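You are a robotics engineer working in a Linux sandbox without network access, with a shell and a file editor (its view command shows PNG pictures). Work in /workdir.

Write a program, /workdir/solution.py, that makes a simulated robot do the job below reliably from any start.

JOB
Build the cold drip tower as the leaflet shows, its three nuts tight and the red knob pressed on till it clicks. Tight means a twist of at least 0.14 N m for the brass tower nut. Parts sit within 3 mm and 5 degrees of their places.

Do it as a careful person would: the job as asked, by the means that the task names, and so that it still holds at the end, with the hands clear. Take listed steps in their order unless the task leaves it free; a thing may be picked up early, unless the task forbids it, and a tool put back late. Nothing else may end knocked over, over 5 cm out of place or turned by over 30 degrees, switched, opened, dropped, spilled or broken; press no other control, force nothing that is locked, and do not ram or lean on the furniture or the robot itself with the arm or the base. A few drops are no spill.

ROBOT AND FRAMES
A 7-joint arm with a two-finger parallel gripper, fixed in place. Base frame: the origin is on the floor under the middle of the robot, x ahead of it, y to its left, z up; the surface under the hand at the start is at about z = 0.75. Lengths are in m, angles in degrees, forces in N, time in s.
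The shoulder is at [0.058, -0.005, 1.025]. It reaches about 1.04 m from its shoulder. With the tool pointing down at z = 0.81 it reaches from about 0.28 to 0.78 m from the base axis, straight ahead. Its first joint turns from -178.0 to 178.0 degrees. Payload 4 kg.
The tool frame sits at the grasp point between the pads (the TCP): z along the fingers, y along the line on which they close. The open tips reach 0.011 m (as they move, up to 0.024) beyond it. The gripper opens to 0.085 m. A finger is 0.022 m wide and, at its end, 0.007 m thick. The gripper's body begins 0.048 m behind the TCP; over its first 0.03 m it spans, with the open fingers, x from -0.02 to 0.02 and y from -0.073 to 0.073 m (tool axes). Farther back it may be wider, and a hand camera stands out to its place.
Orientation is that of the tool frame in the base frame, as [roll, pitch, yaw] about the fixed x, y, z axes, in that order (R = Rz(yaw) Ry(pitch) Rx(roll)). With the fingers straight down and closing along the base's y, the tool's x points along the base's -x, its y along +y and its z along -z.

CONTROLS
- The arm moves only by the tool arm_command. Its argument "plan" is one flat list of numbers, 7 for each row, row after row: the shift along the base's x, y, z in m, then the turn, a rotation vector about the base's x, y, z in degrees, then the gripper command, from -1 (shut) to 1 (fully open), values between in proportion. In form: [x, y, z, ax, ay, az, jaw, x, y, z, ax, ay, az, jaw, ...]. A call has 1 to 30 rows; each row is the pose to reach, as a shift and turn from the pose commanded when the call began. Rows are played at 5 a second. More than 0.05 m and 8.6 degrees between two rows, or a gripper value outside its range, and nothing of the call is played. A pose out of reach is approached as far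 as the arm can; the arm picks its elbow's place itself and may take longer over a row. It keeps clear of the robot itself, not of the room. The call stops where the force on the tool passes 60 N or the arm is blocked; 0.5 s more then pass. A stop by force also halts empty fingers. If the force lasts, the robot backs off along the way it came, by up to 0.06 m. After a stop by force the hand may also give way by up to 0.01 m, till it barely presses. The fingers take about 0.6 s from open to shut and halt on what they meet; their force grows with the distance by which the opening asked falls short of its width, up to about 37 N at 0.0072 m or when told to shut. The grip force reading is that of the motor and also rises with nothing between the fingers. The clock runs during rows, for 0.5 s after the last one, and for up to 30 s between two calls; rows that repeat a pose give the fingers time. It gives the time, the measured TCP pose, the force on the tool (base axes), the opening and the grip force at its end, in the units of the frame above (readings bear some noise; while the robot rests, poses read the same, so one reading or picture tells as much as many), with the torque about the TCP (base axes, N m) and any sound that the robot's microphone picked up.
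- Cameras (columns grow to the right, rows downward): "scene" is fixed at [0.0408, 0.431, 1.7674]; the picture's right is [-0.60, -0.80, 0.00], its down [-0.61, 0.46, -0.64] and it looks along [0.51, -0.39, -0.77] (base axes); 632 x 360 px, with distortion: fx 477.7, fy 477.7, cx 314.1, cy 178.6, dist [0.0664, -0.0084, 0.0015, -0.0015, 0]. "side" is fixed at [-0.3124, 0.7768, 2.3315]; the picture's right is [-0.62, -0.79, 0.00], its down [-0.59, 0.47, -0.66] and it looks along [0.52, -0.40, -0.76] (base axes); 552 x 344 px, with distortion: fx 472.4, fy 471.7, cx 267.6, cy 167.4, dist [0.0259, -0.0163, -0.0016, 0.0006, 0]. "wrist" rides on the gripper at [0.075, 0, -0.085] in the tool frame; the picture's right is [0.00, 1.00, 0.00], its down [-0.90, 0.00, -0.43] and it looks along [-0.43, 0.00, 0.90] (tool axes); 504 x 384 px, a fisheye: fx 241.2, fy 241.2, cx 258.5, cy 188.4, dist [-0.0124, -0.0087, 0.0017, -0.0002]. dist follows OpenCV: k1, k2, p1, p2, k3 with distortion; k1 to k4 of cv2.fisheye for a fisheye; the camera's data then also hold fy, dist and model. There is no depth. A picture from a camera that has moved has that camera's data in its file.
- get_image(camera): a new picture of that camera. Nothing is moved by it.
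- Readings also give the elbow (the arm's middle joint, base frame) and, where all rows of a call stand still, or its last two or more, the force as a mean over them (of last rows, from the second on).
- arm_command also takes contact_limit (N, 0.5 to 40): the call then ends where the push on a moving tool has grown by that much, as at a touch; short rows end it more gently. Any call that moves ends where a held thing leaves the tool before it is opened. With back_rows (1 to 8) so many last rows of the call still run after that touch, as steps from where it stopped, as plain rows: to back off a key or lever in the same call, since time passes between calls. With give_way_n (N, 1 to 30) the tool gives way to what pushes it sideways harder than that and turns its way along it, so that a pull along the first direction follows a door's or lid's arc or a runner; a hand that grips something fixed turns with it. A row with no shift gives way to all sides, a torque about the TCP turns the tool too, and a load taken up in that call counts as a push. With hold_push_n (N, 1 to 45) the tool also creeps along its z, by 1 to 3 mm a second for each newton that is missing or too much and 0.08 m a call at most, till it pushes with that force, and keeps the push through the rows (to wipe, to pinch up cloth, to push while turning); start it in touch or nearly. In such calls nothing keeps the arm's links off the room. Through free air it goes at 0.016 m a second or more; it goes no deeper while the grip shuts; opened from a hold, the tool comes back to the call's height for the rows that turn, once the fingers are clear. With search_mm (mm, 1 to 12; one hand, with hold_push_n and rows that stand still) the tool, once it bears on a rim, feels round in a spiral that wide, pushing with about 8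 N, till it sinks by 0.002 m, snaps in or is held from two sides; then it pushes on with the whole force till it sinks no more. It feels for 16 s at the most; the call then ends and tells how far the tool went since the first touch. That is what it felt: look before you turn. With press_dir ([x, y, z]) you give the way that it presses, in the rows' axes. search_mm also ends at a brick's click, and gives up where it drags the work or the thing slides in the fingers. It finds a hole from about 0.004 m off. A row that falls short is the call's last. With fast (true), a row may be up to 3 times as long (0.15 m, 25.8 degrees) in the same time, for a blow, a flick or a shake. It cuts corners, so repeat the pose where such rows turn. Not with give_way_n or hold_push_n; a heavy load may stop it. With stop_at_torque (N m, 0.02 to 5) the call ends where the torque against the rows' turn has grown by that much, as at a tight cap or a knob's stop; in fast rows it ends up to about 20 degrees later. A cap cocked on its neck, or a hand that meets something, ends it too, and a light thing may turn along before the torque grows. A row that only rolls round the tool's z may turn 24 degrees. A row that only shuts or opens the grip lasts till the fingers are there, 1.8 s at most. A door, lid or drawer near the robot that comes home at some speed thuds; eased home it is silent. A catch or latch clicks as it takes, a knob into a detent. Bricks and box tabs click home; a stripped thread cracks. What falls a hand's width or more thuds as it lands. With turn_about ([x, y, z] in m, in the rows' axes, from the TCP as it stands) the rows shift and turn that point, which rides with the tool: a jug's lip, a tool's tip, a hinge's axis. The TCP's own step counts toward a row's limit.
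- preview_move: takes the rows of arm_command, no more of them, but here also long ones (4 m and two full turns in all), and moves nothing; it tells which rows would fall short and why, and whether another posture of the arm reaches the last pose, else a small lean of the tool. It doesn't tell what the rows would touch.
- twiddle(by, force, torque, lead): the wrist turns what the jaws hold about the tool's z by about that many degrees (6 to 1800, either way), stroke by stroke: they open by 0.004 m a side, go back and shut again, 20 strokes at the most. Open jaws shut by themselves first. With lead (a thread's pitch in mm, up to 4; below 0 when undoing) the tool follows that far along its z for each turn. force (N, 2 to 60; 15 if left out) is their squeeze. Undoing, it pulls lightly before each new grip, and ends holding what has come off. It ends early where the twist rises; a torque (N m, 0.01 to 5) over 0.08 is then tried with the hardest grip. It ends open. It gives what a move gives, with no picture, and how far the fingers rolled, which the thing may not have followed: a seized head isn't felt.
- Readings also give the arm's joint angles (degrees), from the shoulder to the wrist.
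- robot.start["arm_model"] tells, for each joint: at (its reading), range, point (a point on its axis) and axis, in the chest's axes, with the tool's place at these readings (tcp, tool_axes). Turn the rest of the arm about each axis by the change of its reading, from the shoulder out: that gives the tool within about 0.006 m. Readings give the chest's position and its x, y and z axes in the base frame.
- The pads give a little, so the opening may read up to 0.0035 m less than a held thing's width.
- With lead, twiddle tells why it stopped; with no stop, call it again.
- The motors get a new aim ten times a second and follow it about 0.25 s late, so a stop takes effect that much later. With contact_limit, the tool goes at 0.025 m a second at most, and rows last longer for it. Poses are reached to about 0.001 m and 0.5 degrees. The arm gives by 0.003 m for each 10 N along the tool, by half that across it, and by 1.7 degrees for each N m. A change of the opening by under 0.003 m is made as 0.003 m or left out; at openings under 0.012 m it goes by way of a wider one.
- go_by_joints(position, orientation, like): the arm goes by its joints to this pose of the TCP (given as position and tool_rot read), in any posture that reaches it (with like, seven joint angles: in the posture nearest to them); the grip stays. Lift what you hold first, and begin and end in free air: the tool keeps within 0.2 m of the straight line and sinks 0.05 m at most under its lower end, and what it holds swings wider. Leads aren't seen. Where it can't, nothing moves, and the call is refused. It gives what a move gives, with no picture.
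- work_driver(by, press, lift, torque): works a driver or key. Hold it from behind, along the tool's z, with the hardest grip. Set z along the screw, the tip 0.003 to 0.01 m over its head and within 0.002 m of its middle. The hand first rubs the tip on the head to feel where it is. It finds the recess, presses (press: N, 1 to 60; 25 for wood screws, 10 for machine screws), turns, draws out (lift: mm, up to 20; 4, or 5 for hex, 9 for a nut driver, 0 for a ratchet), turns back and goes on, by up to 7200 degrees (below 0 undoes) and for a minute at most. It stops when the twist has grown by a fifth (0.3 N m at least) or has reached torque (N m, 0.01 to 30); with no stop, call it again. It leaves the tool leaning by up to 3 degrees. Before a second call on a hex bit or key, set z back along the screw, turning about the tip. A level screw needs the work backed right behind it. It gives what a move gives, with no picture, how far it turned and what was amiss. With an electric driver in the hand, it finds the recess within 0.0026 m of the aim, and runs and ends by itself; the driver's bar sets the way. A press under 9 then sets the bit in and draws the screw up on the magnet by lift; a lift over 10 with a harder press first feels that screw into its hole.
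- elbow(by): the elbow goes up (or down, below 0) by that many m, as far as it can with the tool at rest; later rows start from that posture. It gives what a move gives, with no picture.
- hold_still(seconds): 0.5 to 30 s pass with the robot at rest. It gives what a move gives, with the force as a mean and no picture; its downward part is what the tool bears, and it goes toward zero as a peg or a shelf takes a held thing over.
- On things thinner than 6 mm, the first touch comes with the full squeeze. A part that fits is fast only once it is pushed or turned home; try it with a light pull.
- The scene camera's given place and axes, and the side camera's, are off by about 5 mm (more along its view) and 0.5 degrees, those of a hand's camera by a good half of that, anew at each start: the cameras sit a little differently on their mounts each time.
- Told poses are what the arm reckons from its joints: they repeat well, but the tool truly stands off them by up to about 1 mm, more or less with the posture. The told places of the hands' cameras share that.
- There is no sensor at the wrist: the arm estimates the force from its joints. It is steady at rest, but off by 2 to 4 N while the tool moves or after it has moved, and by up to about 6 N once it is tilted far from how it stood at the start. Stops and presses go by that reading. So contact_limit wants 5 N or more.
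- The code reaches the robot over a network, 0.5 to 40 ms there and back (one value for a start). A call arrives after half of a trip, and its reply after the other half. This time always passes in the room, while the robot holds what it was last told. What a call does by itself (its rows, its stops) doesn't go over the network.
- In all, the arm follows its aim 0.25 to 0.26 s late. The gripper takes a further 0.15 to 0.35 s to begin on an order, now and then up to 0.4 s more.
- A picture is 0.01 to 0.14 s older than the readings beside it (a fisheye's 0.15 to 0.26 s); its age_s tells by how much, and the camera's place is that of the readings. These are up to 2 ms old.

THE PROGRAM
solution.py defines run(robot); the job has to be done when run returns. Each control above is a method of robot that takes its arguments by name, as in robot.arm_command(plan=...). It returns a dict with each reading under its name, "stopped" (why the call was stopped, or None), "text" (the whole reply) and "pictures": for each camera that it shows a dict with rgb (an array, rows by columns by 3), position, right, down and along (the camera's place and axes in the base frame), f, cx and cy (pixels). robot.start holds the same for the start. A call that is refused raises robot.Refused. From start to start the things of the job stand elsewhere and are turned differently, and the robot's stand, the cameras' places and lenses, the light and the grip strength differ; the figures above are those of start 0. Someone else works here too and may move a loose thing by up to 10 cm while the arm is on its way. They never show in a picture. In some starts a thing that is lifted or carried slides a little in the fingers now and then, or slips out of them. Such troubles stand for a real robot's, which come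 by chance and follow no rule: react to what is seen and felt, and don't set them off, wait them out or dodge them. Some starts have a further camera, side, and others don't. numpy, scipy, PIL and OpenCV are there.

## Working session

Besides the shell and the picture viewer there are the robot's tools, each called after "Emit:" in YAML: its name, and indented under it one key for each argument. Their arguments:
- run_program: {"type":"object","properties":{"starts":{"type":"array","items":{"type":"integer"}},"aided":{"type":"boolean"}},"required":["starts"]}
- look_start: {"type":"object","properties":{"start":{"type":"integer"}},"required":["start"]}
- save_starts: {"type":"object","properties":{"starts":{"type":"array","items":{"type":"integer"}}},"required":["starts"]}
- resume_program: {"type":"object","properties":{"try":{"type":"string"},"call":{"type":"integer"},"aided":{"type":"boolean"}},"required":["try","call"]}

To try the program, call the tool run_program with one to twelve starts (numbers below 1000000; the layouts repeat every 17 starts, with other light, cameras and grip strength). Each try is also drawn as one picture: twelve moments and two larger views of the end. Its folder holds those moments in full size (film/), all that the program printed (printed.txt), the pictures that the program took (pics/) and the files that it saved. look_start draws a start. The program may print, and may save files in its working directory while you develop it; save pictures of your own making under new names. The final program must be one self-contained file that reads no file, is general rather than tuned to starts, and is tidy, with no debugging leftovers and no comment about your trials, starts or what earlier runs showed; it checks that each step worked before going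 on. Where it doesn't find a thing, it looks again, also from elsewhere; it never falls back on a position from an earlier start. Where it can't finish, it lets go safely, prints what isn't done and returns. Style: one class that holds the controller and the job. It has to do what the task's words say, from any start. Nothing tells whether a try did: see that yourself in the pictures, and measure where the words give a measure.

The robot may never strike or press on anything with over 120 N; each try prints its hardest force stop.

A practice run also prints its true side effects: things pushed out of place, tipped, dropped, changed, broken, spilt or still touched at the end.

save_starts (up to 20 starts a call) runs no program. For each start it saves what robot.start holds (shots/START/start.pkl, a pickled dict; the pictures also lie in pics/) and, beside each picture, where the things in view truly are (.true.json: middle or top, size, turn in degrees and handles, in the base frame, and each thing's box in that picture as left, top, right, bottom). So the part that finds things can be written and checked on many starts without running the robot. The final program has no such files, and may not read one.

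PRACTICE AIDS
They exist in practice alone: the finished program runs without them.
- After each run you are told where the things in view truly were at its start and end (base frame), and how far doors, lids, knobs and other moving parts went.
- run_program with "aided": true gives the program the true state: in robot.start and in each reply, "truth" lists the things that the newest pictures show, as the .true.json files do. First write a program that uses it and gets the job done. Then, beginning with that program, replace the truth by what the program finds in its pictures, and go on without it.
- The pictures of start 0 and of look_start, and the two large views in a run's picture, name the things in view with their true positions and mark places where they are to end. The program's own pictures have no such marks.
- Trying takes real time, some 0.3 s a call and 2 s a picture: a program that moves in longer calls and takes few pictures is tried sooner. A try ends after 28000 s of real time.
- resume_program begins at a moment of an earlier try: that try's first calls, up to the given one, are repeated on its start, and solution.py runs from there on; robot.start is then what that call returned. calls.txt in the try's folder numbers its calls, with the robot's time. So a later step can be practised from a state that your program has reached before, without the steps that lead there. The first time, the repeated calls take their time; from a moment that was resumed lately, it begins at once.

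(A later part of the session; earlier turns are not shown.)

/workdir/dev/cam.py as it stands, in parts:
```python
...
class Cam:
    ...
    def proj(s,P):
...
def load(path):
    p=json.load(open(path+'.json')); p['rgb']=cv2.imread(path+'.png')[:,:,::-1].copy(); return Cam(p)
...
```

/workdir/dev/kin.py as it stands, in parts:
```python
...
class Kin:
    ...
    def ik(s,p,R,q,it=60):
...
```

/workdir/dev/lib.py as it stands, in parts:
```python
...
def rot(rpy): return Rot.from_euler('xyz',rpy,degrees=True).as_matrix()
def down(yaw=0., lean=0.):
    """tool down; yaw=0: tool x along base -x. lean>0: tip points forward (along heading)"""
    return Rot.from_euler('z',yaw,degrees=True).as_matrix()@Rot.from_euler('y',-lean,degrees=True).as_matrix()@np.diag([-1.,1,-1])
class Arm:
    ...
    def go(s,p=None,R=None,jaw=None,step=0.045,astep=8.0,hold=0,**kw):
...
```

Emit:
run_program:
  starts: [3,0]
  aided: true

```text
start 3: the program ran to its end; ended at 23 s after 19 calls; force stops 0; side effects: none; picture: runs/008_start3/film.png
truly, at the start (base frame, m): tower base middle [0.478, -0.418, 0.877], turned -127.0 degrees; wooden pillar middle [0.569, -0.108, 0.81], turned -172.0 degrees; wooden pillar middle [0.576, -0.159, 0.81], turned -172.0 degrees; wooden pillar middle [0.519, -0.114, 0.81], turned -172.0 degrees; ring shelf middle [0.808, -0.222, 0.756], turned -49.0 degrees; wooden pillar middle [0.526, -0.166, 0.81], turned -172.0 degrees; wooden pillar middle [0.47, -0.121, 0.81], turned -172.0 degrees; wooden pillar middle [0.477, -0.173, 0.81], turned -172.0 degrees; ring shelf middle [0.686, -0.351, 0.756], turned 118.0 degrees; banded carafe middle [0.31, -0.245, 0.785], turned 167.0 degrees; carafe funnel middle [0.221,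 -0.337, 0.758], turned 75.0 degrees; amber grounds glass middle [0.237, -0.584, 0.781], turned 2.0 degrees; steel filter middle [0.322, -0.627, 0.777], turned 22.0 degrees; spreader dish middle [0.155, -0.636, 0.757], turned -134.0 degrees; blue water glass middle [0.188, -0.818, 0.789], turned 36.0 degrees; valve needle middle [0.426, -0.153, 0.812], turned -172.0 degrees
truly, at the end (base frame, m): tower base middle [0.478, -0.418, 0.877], turned -127.0 degrees; wooden pillar middle [0.569, -0.108, 0.81], turned -172.0 degrees; wooden pillar middle [0.576, -0.159, 0.81], turned -172.0 degrees; wooden pillar middle [0.519, -0.114, 0.81], turned -172.0 degrees; ring shelf middle [0.808, -0.222, 0.756], turned -49.0 degrees; wooden pillar middle [0.526, -0.166, 0.81], turned -172.0 degrees; wooden pillar middle [0.47, -0.121, 0.81], turned -172.0 degrees; wooden pillar middle [0.477, -0.173, 0.81], turned -172.0 degrees; ring shelf middle [0.686, -0.351, 0.756], turned 118.0 degrees; banded carafe middle [0.31, -0.245, 0.785], turned 167.0 degrees; carafe funnel middle [0.221, -0.337, 0.758], turned 75.0 degrees; amber grounds glass middle [0.237, -0.584, 0.781], turned 2.0 degrees; steel filter middle [0.322, -0.627, 0.777], turned 22.0 degrees; spreader dish middle [0.155, -0.636, 0.757], turned -134.0 degrees; blue water glass middle [0.188, -0.818, 0.789], turned 36.0 degrees; valve needle middle [0.426, -0.153, 0.812], turned -172.0 degrees
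8.7 [ 4.7  8.9 -0.1 95.9 -0.1 50.3  0.3] [4.5, 9.1, -0.3, 95.5, -0.1, 50.7, 0.4] [0.5581 0.0436 1.08  ] [0.5582, 0.0432, 1.0801]
['stopped', 'text', 'taken', 'truth', 'pictures']

start 0: the program ran to its end; ended at 23 s after 19 calls; force stops 0; side effects: none; picture: runs/008_start0/film.png
truly, at the start (base frame, m): tower base middle [0.655, -0.029, 0.877], turned -90.0 degrees; wooden pillar middle [0.491, 0.282, 0.81], turned -86.0 degrees; wooden pillar middle [0.543, 0.285, 0.81], turned -86.0 degrees; wooden pillar middle [0.494, 0.232, 0.81], turned -86.0 degrees; ring shelf middle [0.709, 0.169, 0.756], turned 1.0 degrees; wooden pillar middle [0.546, 0.235, 0.81], turned -86.0 degrees; wooden pillar middle [0.498, 0.182, 0.81], turned -86.0 degrees; wooden pillar middle [0.55, 0.185, 0.81], turned -86.0 degrees; ring shelf middle [0.883, 0.308, 0.756], turned -63.0 degrees; banded carafe middle [0.804, 0.046, 0.785], turned 158.0 degrees; carafe funnel middle [0.446, -0.01, 0.758], turned 152.0 degrees; amber grounds glass middle [0.502, -0.301, 0.781], turned -12.0 degrees; steel filter middle [0.379, -0.431, 0.777], turned -137.0 degrees; spreader dish middle [0.492, -0.166, 0.757], turned -172.0 degrees; blue water glass middle [0.723, -0.485, 0.789], turned 110.0 degrees; valve needle middle [0.527, 0.136, 0.812], turned -86.0 degrees
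truly, at the end (base frame, m): tower base middle [0.655, -0.029, 0.877], turned -90.0 degrees; wooden pillar middle [0.491, 0.282, 0.81], turned -86.0 degrees; wooden pillar middle [0.543, 0.285, 0.81], turned -86.0 degrees; wooden pillar middle [0.494, 0.232, 0.81], turned -86.0 degrees; ring shelf middle [0.709, 0.169, 0.756], turned 1.0 degrees; wooden pillar middle [0.546, 0.235, 0.81], turned -86.0 degrees; wooden pillar middle [0.498, 0.182, 0.81], turned -86.0 degrees; wooden pillar middle [0.55, 0.185, 0.81], turned -86.0 degrees; ring shelf middle [0.883, 0.308, 0.756], turned -63.0 degrees; banded carafe middle [0.804, 0.046, 0.785], turned 158.0 degrees; carafe funnel middle [0.446, -0.01, 0.758], turned 152.0 degrees; amber grounds glass middle [0.502, -0.301, 0.781], turned -12.0 degrees; steel filter middle [0.379, -0.431, 0.777], turned -137.0 degrees; spreader dish middle [0.492, -0.166, 0.757], turned -172.0 degrees; blue water glass middle [0.723, -0.485, 0.789], turned 110.0 degrees; valve needle middle [0.527, 0.136, 0.812], turned -86.0 degrees
8.8 [46.9  8.9 -0.1 95.8 -0.1 50.3  0.3] [44.5, 9.0, -3.1, 95.6, 1.0, 50.5, -0.9] [0.3997 0.3669 1.08  ] [0.3998, 0.3669, 1.0803]
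['stopped', 'text', 'taken', 'truth', 'pictures']
```

```bash
cd /workdir
cat > solution.py <<'EOF'
import sys, os, time, pickle
sys.path.insert(0,'/workdir/dev')
from lib import *
from kin import Kin
FL=np.diag([-1.,-1,1])
def rpy(R): return [float(v) for v in Rot.from_matrix(R).as_euler('xyz',degrees=True)]
def run(robot):
    a=Arm(robot); k=Kin(robot.start)
    T=np.array([t for t in robot.start['truth'] if t['name']=='tower base'][0]['centre'])
    az0=np.degrees(np.arctan2(T[1],T[0]-0.06)); d=np.hypot(T[1],T[0]-0.06)
    a.go([a.p[0],a.p[1],1.12],jaw=-0.9)
    log=[]
    def view(p,R,q7,tag):
        az=np.degrees(np.arctan2(p[1],p[0]-0.06))
        q,e=k.ik(p,R,np.radians([az,10,0,90,0,60,q7]))
        if e>1e-3: print('no ik',tag); return
        try: o=robot.go_by_joints(position=[float(v) for v in p],orientation=rpy(R),like=[float(v) for v in np.degrees(q)])
        except robot.Refused as e: print(e); return
        o=robot.hold_still(seconds=0.5)
        r=robot.get_image(camera='wrist')
        log.append(dict(tag=tag,q=o['joint angles'],position=o['position'],tool_rot=o['tool_rot'],opening=o['opening'],pic=r['pictures']['wrist'],truth=r['truth']))
        a.p=p; a.R=R
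    def pol(az,d,z): return np.array([0.06+d*np.cos(np.radians(az)),d*np.sin(np.radians(az)),z])
    for az in az0+np.array([50,30,10,-10,-30,-50]):
        view(pol(az,0.5,1.08),down(az,25)@FL,0,'survey')
    a.go(jaw=0.3)
    dd=min(d,0.6)
    view(pol(az0,dd-0.04,1.06),down(az0,20)@FL,0,'tower')
    view(pol(az0,dd-0.05,1.05),down(az0,55)@FL,0,'tower')
    view(pol(az0,dd-0.02,1.06),down(az0+90,0)@FL,90,'tower')
    view(pol(az0,dd,1.06),down(az0+160,0)@FL,160,'tower')
    view(pol(az0,dd,1.06),down(az0,0)@FL,0,'tower')
    view(pol(az0,dd-0.02,1.06),down(az0-90,0)@FL,-90,'tower')
    view(pol(az0,dd,1.06),down(az0-160,0)@FL,-160,'tower')
    pickle.dump(dict(start=robot.start,log=log),open('log.pkl','wb'))
EOF
```

```text
(no output)
```

Emit:
run_program:
  starts: [0,1,2,3,4,5,6,7,8]
  aided: true

```text
start 0: the program ran to its end; ended at 67 s after 41 calls; force stops 0; side effects: none; picture: runs/009_start0/film.png
truly, at the start (base frame, m): tower base middle [0.655, -0.029, 0.877], turned -90.0 degrees; wooden pillar middle [0.491, 0.282, 0.81], turned -86.0 degrees; wooden pillar middle [0.543, 0.285, 0.81], turned -86.0 degrees; wooden pillar middle [0.494, 0.232, 0.81], turned -86.0 degrees; ring shelf middle [0.709, 0.169, 0.756], turned 1.0 degrees; wooden pillar middle [0.546, 0.235, 0.81], turned -86.0 degrees; wooden pillar middle [0.498, 0.182, 0.81], turned -86.0 degrees; wooden pillar middle [0.55, 0.185, 0.81], turned -86.0 degrees; ring shelf middle [0.883, 0.308, 0.756], turned -63.0 degrees; banded carafe middle [0.804, 0.046, 0.785], turned 158.0 degrees; carafe funnel middle [0.446, -0.01, 0.758], turned 152.0 degrees; amber grounds glass middle [0.502, -0.301, 0.781], turned -12.0 degrees; steel filter middle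 [0.379, -0.431, 0.777], turned -137.0 degrees; spreader dish middle [0.492, -0.166, 0.757], turned -172.0 degrees; blue water glass middle [0.723, -0.485, 0.789], turned 110.0 degrees; valve needle middle [0.527, 0.136, 0.812], turned -86.0 degrees
truly, at the end (base frame, m): tower base middle [0.655, -0.029, 0.877], turned -90.0 degrees; wooden pillar middle [0.491, 0.282, 0.81], turned -86.0 degrees; wooden pillar middle [0.543, 0.285, 0.81], turned -86.0 degrees; wooden pillar middle [0.494, 0.232, 0.81], turned -86.0 degrees; ring shelf middle [0.709, 0.169, 0.756], turned 1.0 degrees; wooden pillar middle [0.546, 0.235, 0.81], turned -86.0 degrees; wooden pillar middle [0.498, 0.182, 0.81], turned -86.0 degrees; wooden pillar middle [0.55, 0.185, 0.81], turned -86.0 degrees; ring shelf middle [0.883, 0.308, 0.756], turned -63.0 degrees; banded carafe middle [0.804, 0.046, 0.785], turned 158.0 degrees; carafe funnel middle [0.446, -0.01, 0.758], turned 152.0 degrees; amber grounds glass middle [0.502, -0.301, 0.781], turned -12.0 degrees; steel filter middle [0.379, -0.431, 0.777], turned -137.0 degrees; spreader dish middle [0.492, -0.166, 0.757], turned -172.0 degrees; blue water glass middle [0.723, -0.485, 0.789], turned 110.0 degrees; valve needle middle [0.527, 0.136, 0.812], turned -86.0 degrees

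start 1: the program ran to its end; ended at 65 s after 41 calls; force stops 0; side effects: none; picture: runs/009_start1/film.png
truly, at the start (base frame, m): tower base middle [0.412, -0.451, 0.877], turned -137.0 degrees; wooden pillar middle [0.508, -0.149, 0.81], turned -154.0 degrees; wooden pillar middle [0.531, -0.195, 0.81], turned -154.0 degrees; wooden pillar middle [0.463, -0.17, 0.81], turned -154.0 degrees; ring shelf middle [0.648, -0.103, 0.756], turned 121.0 degrees; wooden pillar middle [0.486, -0.217, 0.81], turned -154.0 degrees; wooden pillar middle [0.418, -0.192, 0.81], turned -154.0 degrees; wooden pillar middle [0.441, -0.239, 0.81], turned -154.0 degrees; ring shelf middle [0.751, -0.413, 0.756], turned 118.0 degrees; banded carafe middle [0.591, -0.329, 0.785], turned -173.0 degrees; carafe funnel middle [0.103, -0.537, 0.758], turned 0.0 degrees; amber grounds glass middle [0.197, -0.344, 0.781], turned 110.0 degrees; steel filter middle [0.184, -0.805, 0.777], turned 146.0 degrees; spreader dish middle [0.236, -0.477, 0.757], turned -180.0 degrees; blue water glass middle [-0.046, -0.575, 0.789], turned -129.0 degrees; valve needle middle [0.386, -0.236, 0.812], turned -154.0 degrees
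truly, at the end (base frame, m): tower base middle [0.412, -0.451, 0.877], turned -137.0 degrees; wooden pillar middle [0.508, -0.149, 0.81], turned -154.0 degrees; wooden pillar middle [0.531, -0.195, 0.81], turned -154.0 degrees; wooden pillar middle [0.463, -0.17, 0.81], turned -154.0 degrees; ring shelf middle [0.648, -0.103, 0.756], turned 121.0 degrees; wooden pillar middle [0.486, -0.217, 0.81], turned -154.0 degrees; wooden pillar middle [0.418, -0.192, 0.81], turned -154.0 degrees; wooden pillar middle [0.441, -0.239, 0.81], turned -154.0 degrees; ring shelf middle [0.751, -0.413, 0.756], turned 118.0 degrees; banded carafe middle [0.591, -0.329, 0.785], turned -173.0 degrees; carafe funnel middle [0.103, -0.537, 0.758], turned 0.0 degrees; amber grounds glass middle [0.197, -0.344, 0.781], turned 110.0 degrees; steel filter middle [0.184, -0.805, 0.777], turned 146.0 degrees; spreader dish middle [0.236, -0.477, 0.757], turned -180.0 degrees; blue water glass middle [-0.046, -0.575, 0.789], turned -129.0 degrees; valve needle middle [0.386, -0.236, 0.812], turned -154.0 degrees

start 2: the program ran to its end; ended at 68 s after 41 calls; force stops 0; side effects: none; picture: runs/009_start2/film.png
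truly, at the start (base frame, m): tower base middle [0.747, 0.028, 0.877], turned -111.0 degrees; wooden pillar middle [0.487, 0.226, 0.81], turned -75.0 degrees; wooden pillar middle [0.537, 0.24, 0.81], turned -75.0 degrees; wooden pillar middle [0.5, 0.178, 0.81], turned -75.0 degrees; ring shelf middle [0.589, 0.352, 0.756], turned 4.0 degrees; wooden pillar middle [0.55, 0.191, 0.81], turned -75.0 degrees; wooden pillar middle [0.513, 0.13, 0.81], turned -75.0 degrees; wooden pillar middle [0.563, 0.143, 0.81], turned -75.0 degrees; ring shelf middle [0.833, 0.229, 0.756], turned 171.0 degrees; banded carafe middle [0.425, -0.127, 0.785], turned -85.0 degrees; carafe funnel middle [0.567, -0.035, 0.758], turned 65.0 degrees; amber grounds glass middle [0.722, -0.182, 0.781], turned 13.0 degrees; steel filter middle [0.454, -0.377, 0.777], turned -158.0 degrees; spreader dish middle [0.461, -0.462, 0.757], turned 90.0 degrees; blue water glass middle [0.674, -0.452, 0.789], turned -4.0 degrees; valve needle middle [0.55, 0.09, 0.812], turned -75.0 degrees
truly, at the end (base frame, m): tower base middle [0.747, 0.028, 0.877], turned -111.0 degrees; wooden pillar middle [0.487, 0.226, 0.81], turned -75.0 degrees; wooden pillar middle [0.537, 0.24, 0.81], turned -75.0 degrees; wooden pillar middle [0.5, 0.178, 0.81], turned -75.0 degrees; ring shelf middle [0.589, 0.352, 0.756], turned 4.0 degrees; wooden pillar middle [0.55, 0.191, 0.81], turned -75.0 degrees; wooden pillar middle [0.513, 0.13, 0.81], turned -75.0 degrees; wooden pillar middle [0.563, 0.143, 0.81], turned -75.0 degrees; ring shelf middle [0.833, 0.229, 0.756], turned 171.0 degrees; banded carafe middle [0.425, -0.127, 0.785], turned -85.0 degrees; carafe funnel middle [0.567, -0.035, 0.758], turned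 65.0 degrees; amber grounds glass middle [0.722, -0.182, 0.781], turned 13.0 degrees; steel filter middle [0.454, -0.377, 0.777], turned -158.0 degrees; spreader dish middle [0.461, -0.462, 0.757], turned 90.0 degrees; blue water glass middle [0.674, -0.452, 0.789], turned -4.0 degrees; valve needle middle [0.55, 0.09, 0.812], turned -75.0 degrees

start 3: the program ran to its end; ended at 66 s after 41 calls; force stops 0; side effects: none; picture: runs/009_start3/film.png
truly, at the start (base frame, m): tower base middle [0.478, -0.418, 0.877], turned -127.0 degrees; wooden pillar middle [0.569, -0.108, 0.81], turned -172.0 degrees; wooden pillar middle [0.576, -0.159, 0.81], turned -172.0 degrees; wooden pillar middle [0.519, -0.114, 0.81], turned -172.0 degrees; ring shelf middle [0.808, -0.222, 0.756], turned -49.0 degrees; wooden pillar middle [0.526, -0.166, 0.81], turned -172.0 degrees; wooden pillar middle [0.47, -0.121, 0.81], turned -172.0 degrees; wooden pillar middle [0.477, -0.173, 0.81], turned -172.0 degrees; ring shelf middle [0.686, -0.351, 0.756], turned 118.0 degrees; banded carafe middle [0.31, -0.245, 0.785], turned 167.0 degrees; carafe funnel middle [0.221, -0.337, 0.758], turned 75.0 degrees; amber grounds glass middle [0.237, -0.584, 0.781], turned 2.0 degrees; steel filter middle [0.322, -0.627, 0.777], turned 22.0 degrees; spreader dish middle [0.155, -0.636, 0.757], turned -134.0 degrees; blue water glass middle [0.188, -0.818, 0.789], turned 36.0 degrees; valve needle middle [0.426, -0.153, 0.812], turned -172.0 degrees
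truly, at the end (base frame, m): tower base middle [0.478, -0.418, 0.877], turned -127.0 degrees; wooden pillar middle [0.569, -0.108, 0.81], turned -172.0 degrees; wooden pillar middle [0.576, -0.159, 0.81], turned -172.0 degrees; wooden pillar middle [0.519, -0.114, 0.81], turned -172.0 degrees; ring shelf middle [0.808, -0.222, 0.756], turned -49.0 degrees; wooden pillar middle [0.526, -0.166, 0.81], turned -172.0 degrees; wooden pillar middle [0.47, -0.121, 0.81], turned -172.0 degrees; wooden pillar middle [0.477, -0.173, 0.81], turned -172.0 degrees; ring shelf middle [0.686, -0.351, 0.756], turned 118.0 degrees; banded carafe middle [0.31, -0.245, 0.785], turned 167.0 degrees; carafe funnel middle [0.221, -0.337, 0.758], turned 75.0 degrees; amber grounds glass middle [0.237, -0.584, 0.781], turned 2.0 degrees; steel filter middle [0.322, -0.627, 0.777], turned 22.0 degrees; spreader dish middle [0.155, -0.636, 0.757], turned -134.0 degrees; blue water glass middle [0.188, -0.818, 0.789], turned 36.0 degrees; valve needle middle [0.426, -0.153, 0.812], turned -172.0 degrees

start 4: the program ran to its end; ended at 67 s after 41 calls; force stops 0; side effects: none; picture: runs/009_start4/film.png
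truly, at the start (base frame, m): tower base middle [0.486, -0.415, 0.877], turned 48.0 degrees; wooden pillar middle [0.653, -0.155, 0.81], turned -152.0 degrees; wooden pillar middle [0.677, -0.201, 0.81], turned -152.0 degrees; wooden pillar middle [0.609, -0.179, 0.81], turned -152.0 degrees; ring shelf middle [0.664, 0.041, 0.756], turned -68.0 degrees; wooden pillar middle [0.633, -0.225, 0.81], turned -152.0 degrees; wooden pillar middle [0.565, -0.203, 0.81], turned -152.0 degrees; wooden pillar middle [0.59, -0.249, 0.81], turned -152.0 degrees; ring shelf middle [0.456, -0.099, 0.756], turned 81.0 degrees; banded carafe middle [0.248, -0.558, 0.785], turned -149.0 degrees; carafe funnel middle [0.22, -0.434, 0.758], turned 140.0 degrees; amber grounds glass middle [0.162, -0.612, 0.781], turned 35.0 degrees; steel filter middle [0.333, -0.48, 0.777], turned 61.0 degrees; spreader dish middle [0.218, -0.705, 0.757], turned 0.0 degrees; blue water glass middle [0.015, -0.639, 0.789], turned -21.0 degrees; valve needle middle [0.535, -0.249, 0.812], turned -152.0 degrees
truly, at the end (base frame, m): tower base middle [0.486, -0.415, 0.877], turned 48.0 degrees; wooden pillar middle [0.653, -0.155, 0.81], turned -152.0 degrees; wooden pillar middle [0.677, -0.201, 0.81], turned -152.0 degrees; wooden pillar middle [0.609, -0.179, 0.81], turned -152.0 degrees; ring shelf middle [0.664, 0.041, 0.756], turned -68.0 degrees; wooden pillar middle [0.633, -0.225, 0.81], turned -152.0 degrees; wooden pillar middle [0.565, -0.203, 0.81], turned -152.0 degrees; wooden pillar middle [0.59, -0.249, 0.81], turned -152.0 degrees; ring shelf middle [0.456, -0.099, 0.756], turned 81.0 degrees; banded carafe middle [0.248, -0.558, 0.785], turned -149.0 degrees; carafe funnel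 middle [0.22, -0.434, 0.758], turned 140.0 degrees; amber grounds glass middle [0.162, -0.612, 0.781], turned 35.0 degrees; steel filter middle [0.333, -0.48, 0.777], turned 61.0 degrees; spreader dish middle [0.218, -0.705, 0.757], turned 0.0 degrees; blue water glass middle [0.015, -0.639, 0.789], turned -21.0 degrees; valve needle middle [0.535, -0.249, 0.812], turned -152.0 degrees

start 5: the program ran to its end; ended at 68 s after 41 calls; force stops 0; side effects: none; picture: runs/009_start5/film.png
truly, at the start (base frame, m): tower base middle [0.414, -0.426, 0.877], turned 52.0 degrees; wooden pillar middle [0.54, -0.136, 0.81], turned -129.0 degrees; wooden pillar middle [0.58, -0.169, 0.81], turned -129.0 degrees; wooden pillar middle [0.508, -0.175, 0.81], turned -129.0 degrees; ring shelf middle [0.733, -0.22, 0.756], turned -42.0 degrees; wooden pillar middle [0.549, -0.207, 0.81], turned -129.0 degrees; wooden pillar middle [0.477, -0.213, 0.81], turned -129.0 degrees; wooden pillar middle [0.517, -0.246, 0.81], turned -129.0 degrees; ring shelf middle [0.659, -0.419, 0.756], turned -133.0 degrees; banded carafe middle [0.266, -0.485, 0.785], turned 23.0 degrees; carafe funnel middle [0.204, -0.742, 0.758], turned 161.0 degrees; amber grounds glass middle [0.195, -0.616, 0.781], turned 6.0 degrees; steel filter middle [0.048, -0.533, 0.777], turned -138.0 degrees; spreader dish middle [0.342, -0.614, 0.757], turned -4.0 degrees; blue water glass middle [0.111, -0.848, 0.789], turned 102.0 degrees; valve needle middle [0.467, -0.267, 0.812], turned -129.0 degrees
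truly, at the end (base frame, m): tower base middle [0.414, -0.426, 0.877], turned 52.0 degrees; wooden pillar middle [0.54, -0.136, 0.81], turned -129.0 degrees; wooden pillar middle [0.58, -0.169, 0.81], turned -129.0 degrees; wooden pillar middle [0.508, -0.175, 0.81], turned -129.0 degrees; ring shelf middle [0.733, -0.22, 0.756], turned -42.0 degrees; wooden pillar middle [0.549, -0.207, 0.81], turned -129.0 degrees; wooden pillar middle [0.477, -0.213, 0.81], turned -129.0 degrees; wooden pillar middle [0.517, -0.246, 0.81], turned -129.0 degrees; ring shelf middle [0.659, -0.419, 0.756], turned -133.0 degrees; banded carafe middle [0.266, -0.485, 0.785], turned 23.0 degrees; carafe funnel middle [0.204, -0.742, 0.758], turned 161.0 degrees; amber grounds glass middle [0.195, -0.616, 0.781], turned 6.0 degrees; steel filter middle [0.048, -0.533, 0.777], turned -138.0 degrees; spreader dish middle [0.342, -0.614, 0.757], turned -4.0 degrees; blue water glass middle [0.111, -0.848, 0.789], turned 102.0 degrees; valve needle middle [0.467, -0.267, 0.812], turned -129.0 degrees

start 6: the program ran to its end; ended at 68 s after 41 calls; force stops 0; side effects: none; picture: runs/009_start6/film.png
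truly, at the start (base frame, m): tower base middle [0.605, -0.11, 0.877], turned -90.0 degrees; wooden pillar middle [0.506, 0.208, 0.81], turned -103.0 degrees; wooden pillar middle [0.557, 0.196, 0.81], turned -103.0 degrees; wooden pillar middle [0.495, 0.159, 0.81], turned -103.0 degrees; ring shelf middle [0.809, 0.176, 0.756], turned 26.0 degrees; wooden pillar middle [0.545, 0.147, 0.81], turned -103.0 degrees; wooden pillar middle [0.483, 0.111, 0.81], turned -103.0 degrees; wooden pillar middle [0.534, 0.099, 0.81], turned -103.0 degrees; ring shelf middle [0.78, -0.06, 0.756], turned 3.0 degrees; banded carafe middle [0.647, -0.26, 0.785], turned -26.0 degrees; carafe funnel middle [0.437, -0.176, 0.758], turned -37.0 degrees; amber grounds glass middle [0.726, -0.561, 0.781], turned 53.0 degrees; steel filter middle [0.672, -0.39, 0.777], turned -91.0 degrees; spreader dish middle [0.563, -0.376, 0.757], turned 160.0 degrees; blue water glass middle [0.598, -0.602, 0.789], turned 100.0 degrees; valve needle middle [0.498, 0.058, 0.812], turned -103.0 degrees
truly, at the end (base frame, m): tower base middle [0.605, -0.11, 0.877], turned -90.0 degrees; wooden pillar middle [0.506, 0.208, 0.81], turned -103.0 degrees; wooden pillar middle [0.557, 0.196, 0.81], turned -103.0 degrees; wooden pillar middle [0.495, 0.159, 0.81], turned -103.0 degrees; ring shelf middle [0.809, 0.176, 0.756], turned 26.0 degrees; wooden pillar middle [0.545, 0.147, 0.81], turned -103.0 degrees; wooden pillar middle [0.483, 0.111, 0.81], turned -103.0 degrees; wooden pillar middle [0.534, 0.099, 0.81], turned -103.0 degrees; ring shelf middle [0.78, -0.06, 0.756], turned 3.0 degrees; banded carafe middle [0.647, -0.26, 0.785], turned -26.0 degrees; carafe funnel middle [0.437,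 -0.176, 0.758], turned -37.0 degrees; amber grounds glass middle [0.726, -0.561, 0.781], turned 53.0 degrees; steel filter middle [0.672, -0.39, 0.777], turned -91.0 degrees; spreader dish middle [0.563, -0.376, 0.757], turned 160.0 degrees; blue water glass middle [0.598, -0.602, 0.789], turned 100.0 degrees; valve needle middle [0.498, 0.058, 0.812], turned -103.0 degrees

start 7: the program ran to its end; ended at 67 s after 41 calls; force stops 0; side effects: none; picture: runs/009_start7/film.png
truly, at the start (base frame, m): tower base middle [0.609, -0.391, 0.877], turned -42.0 degrees; wooden pillar middle [0.529, -0.09, 0.81], turned -157.0 degrees; wooden pillar middle [0.55, -0.138, 0.81], turned -157.0 degrees; wooden pillar middle [0.483, -0.11, 0.81], turned -157.0 degrees; ring shelf middle [0.607, -0.004, 0.756], turned -35.0 degrees; wooden pillar middle [0.504, -0.158, 0.81], turned -157.0 degrees; wooden pillar middle [0.437, -0.129, 0.81], turned -157.0 degrees; wooden pillar middle [0.457, -0.177, 0.81], turned -157.0 degrees; ring shelf middle [0.757, -0.223, 0.756], turned -116.0 degrees; banded carafe middle [0.343, -0.389, 0.785], turned 117.0 degrees; carafe funnel middle [0.153, -0.613, 0.758], turned -10.0 degrees; amber grounds glass middle [0.029, -0.549, 0.781], turned 117.0 degrees; steel filter middle [0.289, -0.503, 0.777], turned -89.0 degrees; spreader dish middle [0.147, -0.408, 0.757], turned -104.0 degrees; blue water glass middle [0.076, -0.723, 0.789], turned -135.0 degrees; valve needle middle [0.403, -0.172, 0.812], turned -157.0 degrees
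truly, at the end (base frame, m): tower base middle [0.609, -0.391, 0.877], turned -42.0 degrees; wooden pillar middle [0.529, -0.09, 0.81], turned -157.0 degrees; wooden pillar middle [0.55, -0.138, 0.81], turned -157.0 degrees; wooden pillar middle [0.483, -0.11, 0.81], turned -157.0 degrees; ring shelf middle [0.607, -0.004, 0.756], turned -35.0 degrees; wooden pillar middle [0.504, -0.158, 0.81], turned -157.0 degrees; wooden pillar middle [0.437, -0.129, 0.81], turned -157.0 degrees; wooden pillar middle [0.457, -0.177, 0.81], turned -157.0 degrees; ring shelf middle [0.757, -0.223, 0.756], turned -116.0 degrees; banded carafe middle [0.343, -0.389, 0.785], turned 117.0 degrees; carafe funnel middle [0.153, -0.613, 0.758], turned -10.0 degrees; amber grounds glass middle [0.029, -0.549, 0.781], turned 117.0 degrees; steel filter middle [0.289, -0.503, 0.777], turned -89.0 degrees; spreader dish middle [0.147, -0.408, 0.757], turned -104.0 degrees; blue water glass middle [0.076, -0.723, 0.789], turned -135.0 degrees; valve needle middle [0.403, -0.172, 0.812], turned -157.0 degrees

start 8: the program ran to its end; ended at 66 s after 41 calls; force stops 0; side effects: none; picture: runs/009_start8/film.png
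truly, at the start (base frame, m): tower base middle [0.597, -0.026, 0.877], turned -84.0 degrees; wooden pillar middle [0.562, 0.275, 0.81], turned -98.0 degrees; wooden pillar middle [0.614, 0.268, 0.81], turned -98.0 degrees; wooden pillar middle [0.556, 0.226, 0.81], turned -98.0 degrees; ring shelf middle [0.413, 0.264, 0.756], turned 87.0 degrees; wooden pillar middle [0.607, 0.219, 0.81], turned -98.0 degrees; wooden pillar middle [0.549, 0.176, 0.81], turned -98.0 degrees; wooden pillar middle [0.601, 0.169, 0.81], turned -98.0 degrees; ring shelf middle [0.836, 0.227, 0.756], turned -138.0 degrees; banded carafe middle [0.428, -0.016, 0.785], turned 106.0 degrees; carafe funnel middle [0.587, -0.293, 0.758], turned 178.0 degrees; amber grounds glass middle [0.35, -0.319, 0.781], turned 64.0 degrees; steel filter middle [0.47, -0.162, 0.777], turned 177.0 degrees; spreader dish middle [0.561, -0.452, 0.757], turned -3.0 degrees; blue water glass middle [0.715, -0.212, 0.789], turned 13.0 degrees; valve needle middle [0.568, 0.125, 0.812], turned -98.0 degrees
truly, at the end (base frame, m): tower base middle [0.597, -0.026, 0.877], turned -84.0 degrees; wooden pillar middle [0.562, 0.275, 0.81], turned -98.0 degrees; wooden pillar middle [0.614, 0.268, 0.81], turned -98.0 degrees; wooden pillar middle [0.556, 0.226, 0.81], turned -98.0 degrees; ring shelf middle [0.413, 0.264, 0.756], turned 87.0 degrees; wooden pillar middle [0.607, 0.219, 0.81], turned -98.0 degrees; wooden pillar middle [0.549, 0.176, 0.81], turned -98.0 degrees; wooden pillar middle [0.601, 0.169, 0.81], turned -98.0 degrees; ring shelf middle [0.836, 0.227, 0.756], turned -138.0 degrees; banded carafe middle [0.428, -0.016, 0.785], turned 106.0 degrees; carafe funnel middle [0.587, -0.293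, 0.758], turned 178.0 degrees; amber grounds glass middle [0.35, -0.319, 0.781], turned 64.0 degrees; steel filter middle [0.47, -0.162, 0.777], turned 177.0 degrees; spreader dish middle [0.561, -0.452, 0.757], turned -3.0 degrees; blue water glass middle [0.715, -0.212, 0.789], turned 13.0 degrees; valve needle middle [0.568, 0.125, 0.812], turned -98.0 degrees
```

```bash
cd /workdir/dev
python3 -c "
from cam import *
rows=[]
for s in (1,6,8):
    L=pickle.load(open(f'../runs/009_start{s}/log.pkl','rb'))['log']
    rows.append(np.hstack([L[i]['pic']['rgb'][:,:,::-1] for i in (4,6,7,8)]))
cv2.imwrite('../tmp/m.png',np.vstack(rows))
"
```

```text
(no output)
```

View /workdir/tmp/m.png

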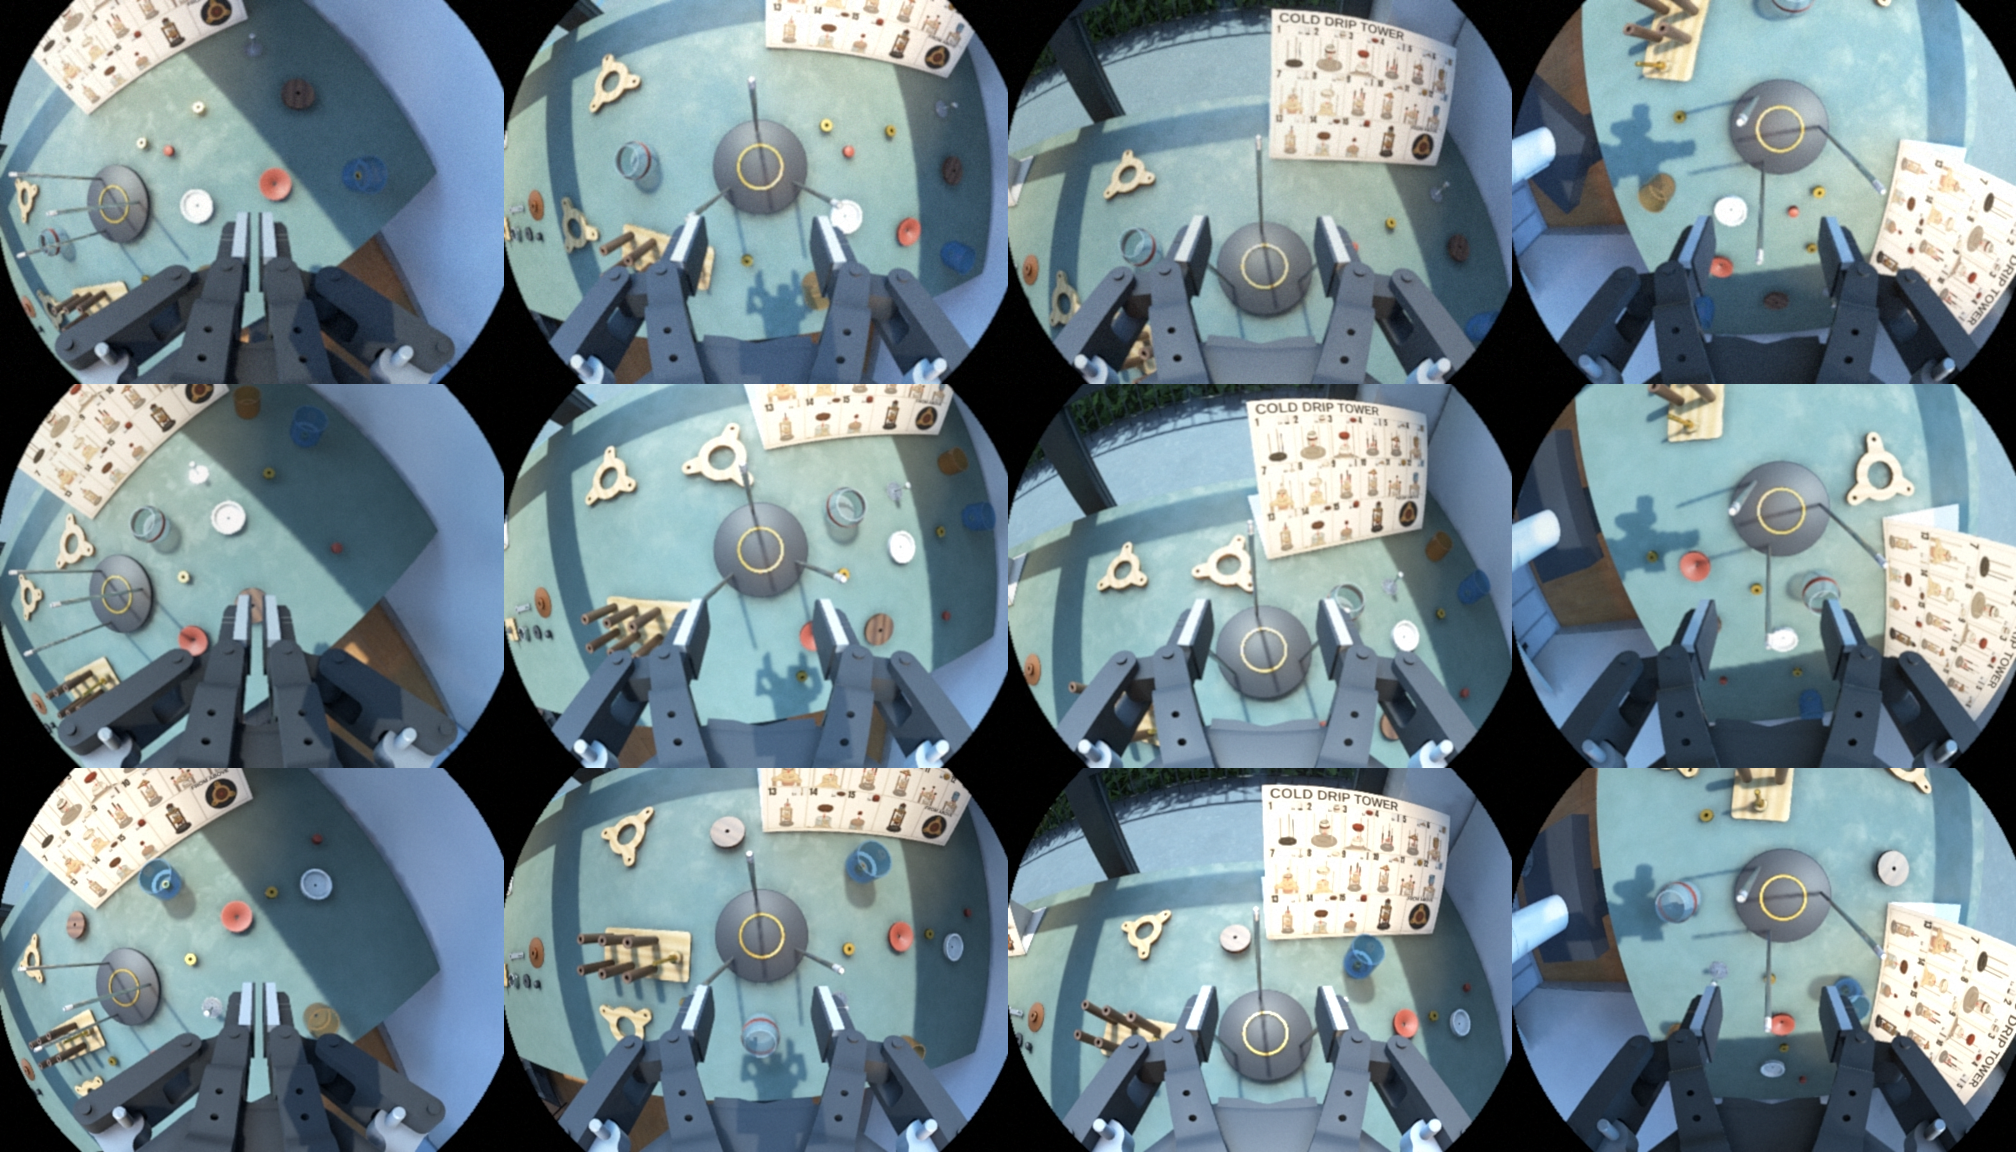

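```bash
cd /workdir/dev; python3 -c "
from cam import *
from lib import rot
from scipy.spatial.transform import Rotation as Rot
for s in (0,1,2):
    L=pickle.load(open(f'../runs/009_start{s}/log.pkl','rb'))['log']
    A=[];B=[]
    for l in L:
        c=Cam(l['pic']); R=rot(l['tool_rot']); A.append(R.T@(c.pos-l['position'])); B.append(Rot.from_matrix(R.T@c.R.T@np.array([[0,1,0],[-1,0,0],[0,0,1.]])).as_rotvec(degrees=True))
    print((np.mean(A,0)*1000).round(2),(np.std(A,0)*1000).round(2),np.mean(B,0).round(3),np.std(B,0).round(3),L[0]['pic']['cx'],L[0]['pic']['dist'])
out=[]
for s in (0,1,2,3,4,5,6,7):
    L=pickle.load(open(f'../runs/009_start{s}/log.pkl','rb'))['log']
    T=[t for t in L[0]['truth'] if t['name']=='tower base'][0]
    row=[]
    for i,k in ((6,0),(7,0),(8,1),(10,0)):
        c=Cam(L[i]['pic']); a=np.radians(T['yaw']+90+120*np.arange(3)); P=np.c_[T['centre'][0]+0.062*np.cos(a),T['centre'][1]+0.062*np.sin(a),[1.004]*3]
        uv=c.proj(P); j=np.argmin(uv[:,1]); u,v=uv[j].astype(int)
        im=cv2.copyMakeBorder(c.rgb[:,:,::-1],50,50,50,50,0)[v+30:v+78,u+26:u+74]; row.append(cv2.resize(im,None,fx=5,fy=5,interpolation=cv2.INTER_CUBIC))
    out.append(np.vstack(row))
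cv2.imwrite('../tmp/m.png',np.hstack(out))
"
```

```text
[ 75.46   0.35 -85.75] [0.13 0.14 0.14] [ 7.0000e-03 -2.5483e+01  2.9000e-02] [0.025 0.025 0.026] 258.5 [-0.0124 -0.0087  0.0017 -0.0002]
[ 76.43   0.38 -87.6 ] [0.15 0.17 0.21] [-2.4000e-02 -2.5442e+01 -4.3000e-02] [0.07  0.081 0.042] 258.5 [-0.0124 -0.0087  0.0017 -0.0002]
[ 76.4    0.23 -87.61] [0.13 0.19 0.11] [ -0.027 -25.468   0.079] [0.047 0.04  0.027] 258.5 [-0.0124 -0.0087  0.0017 -0.0002]
```

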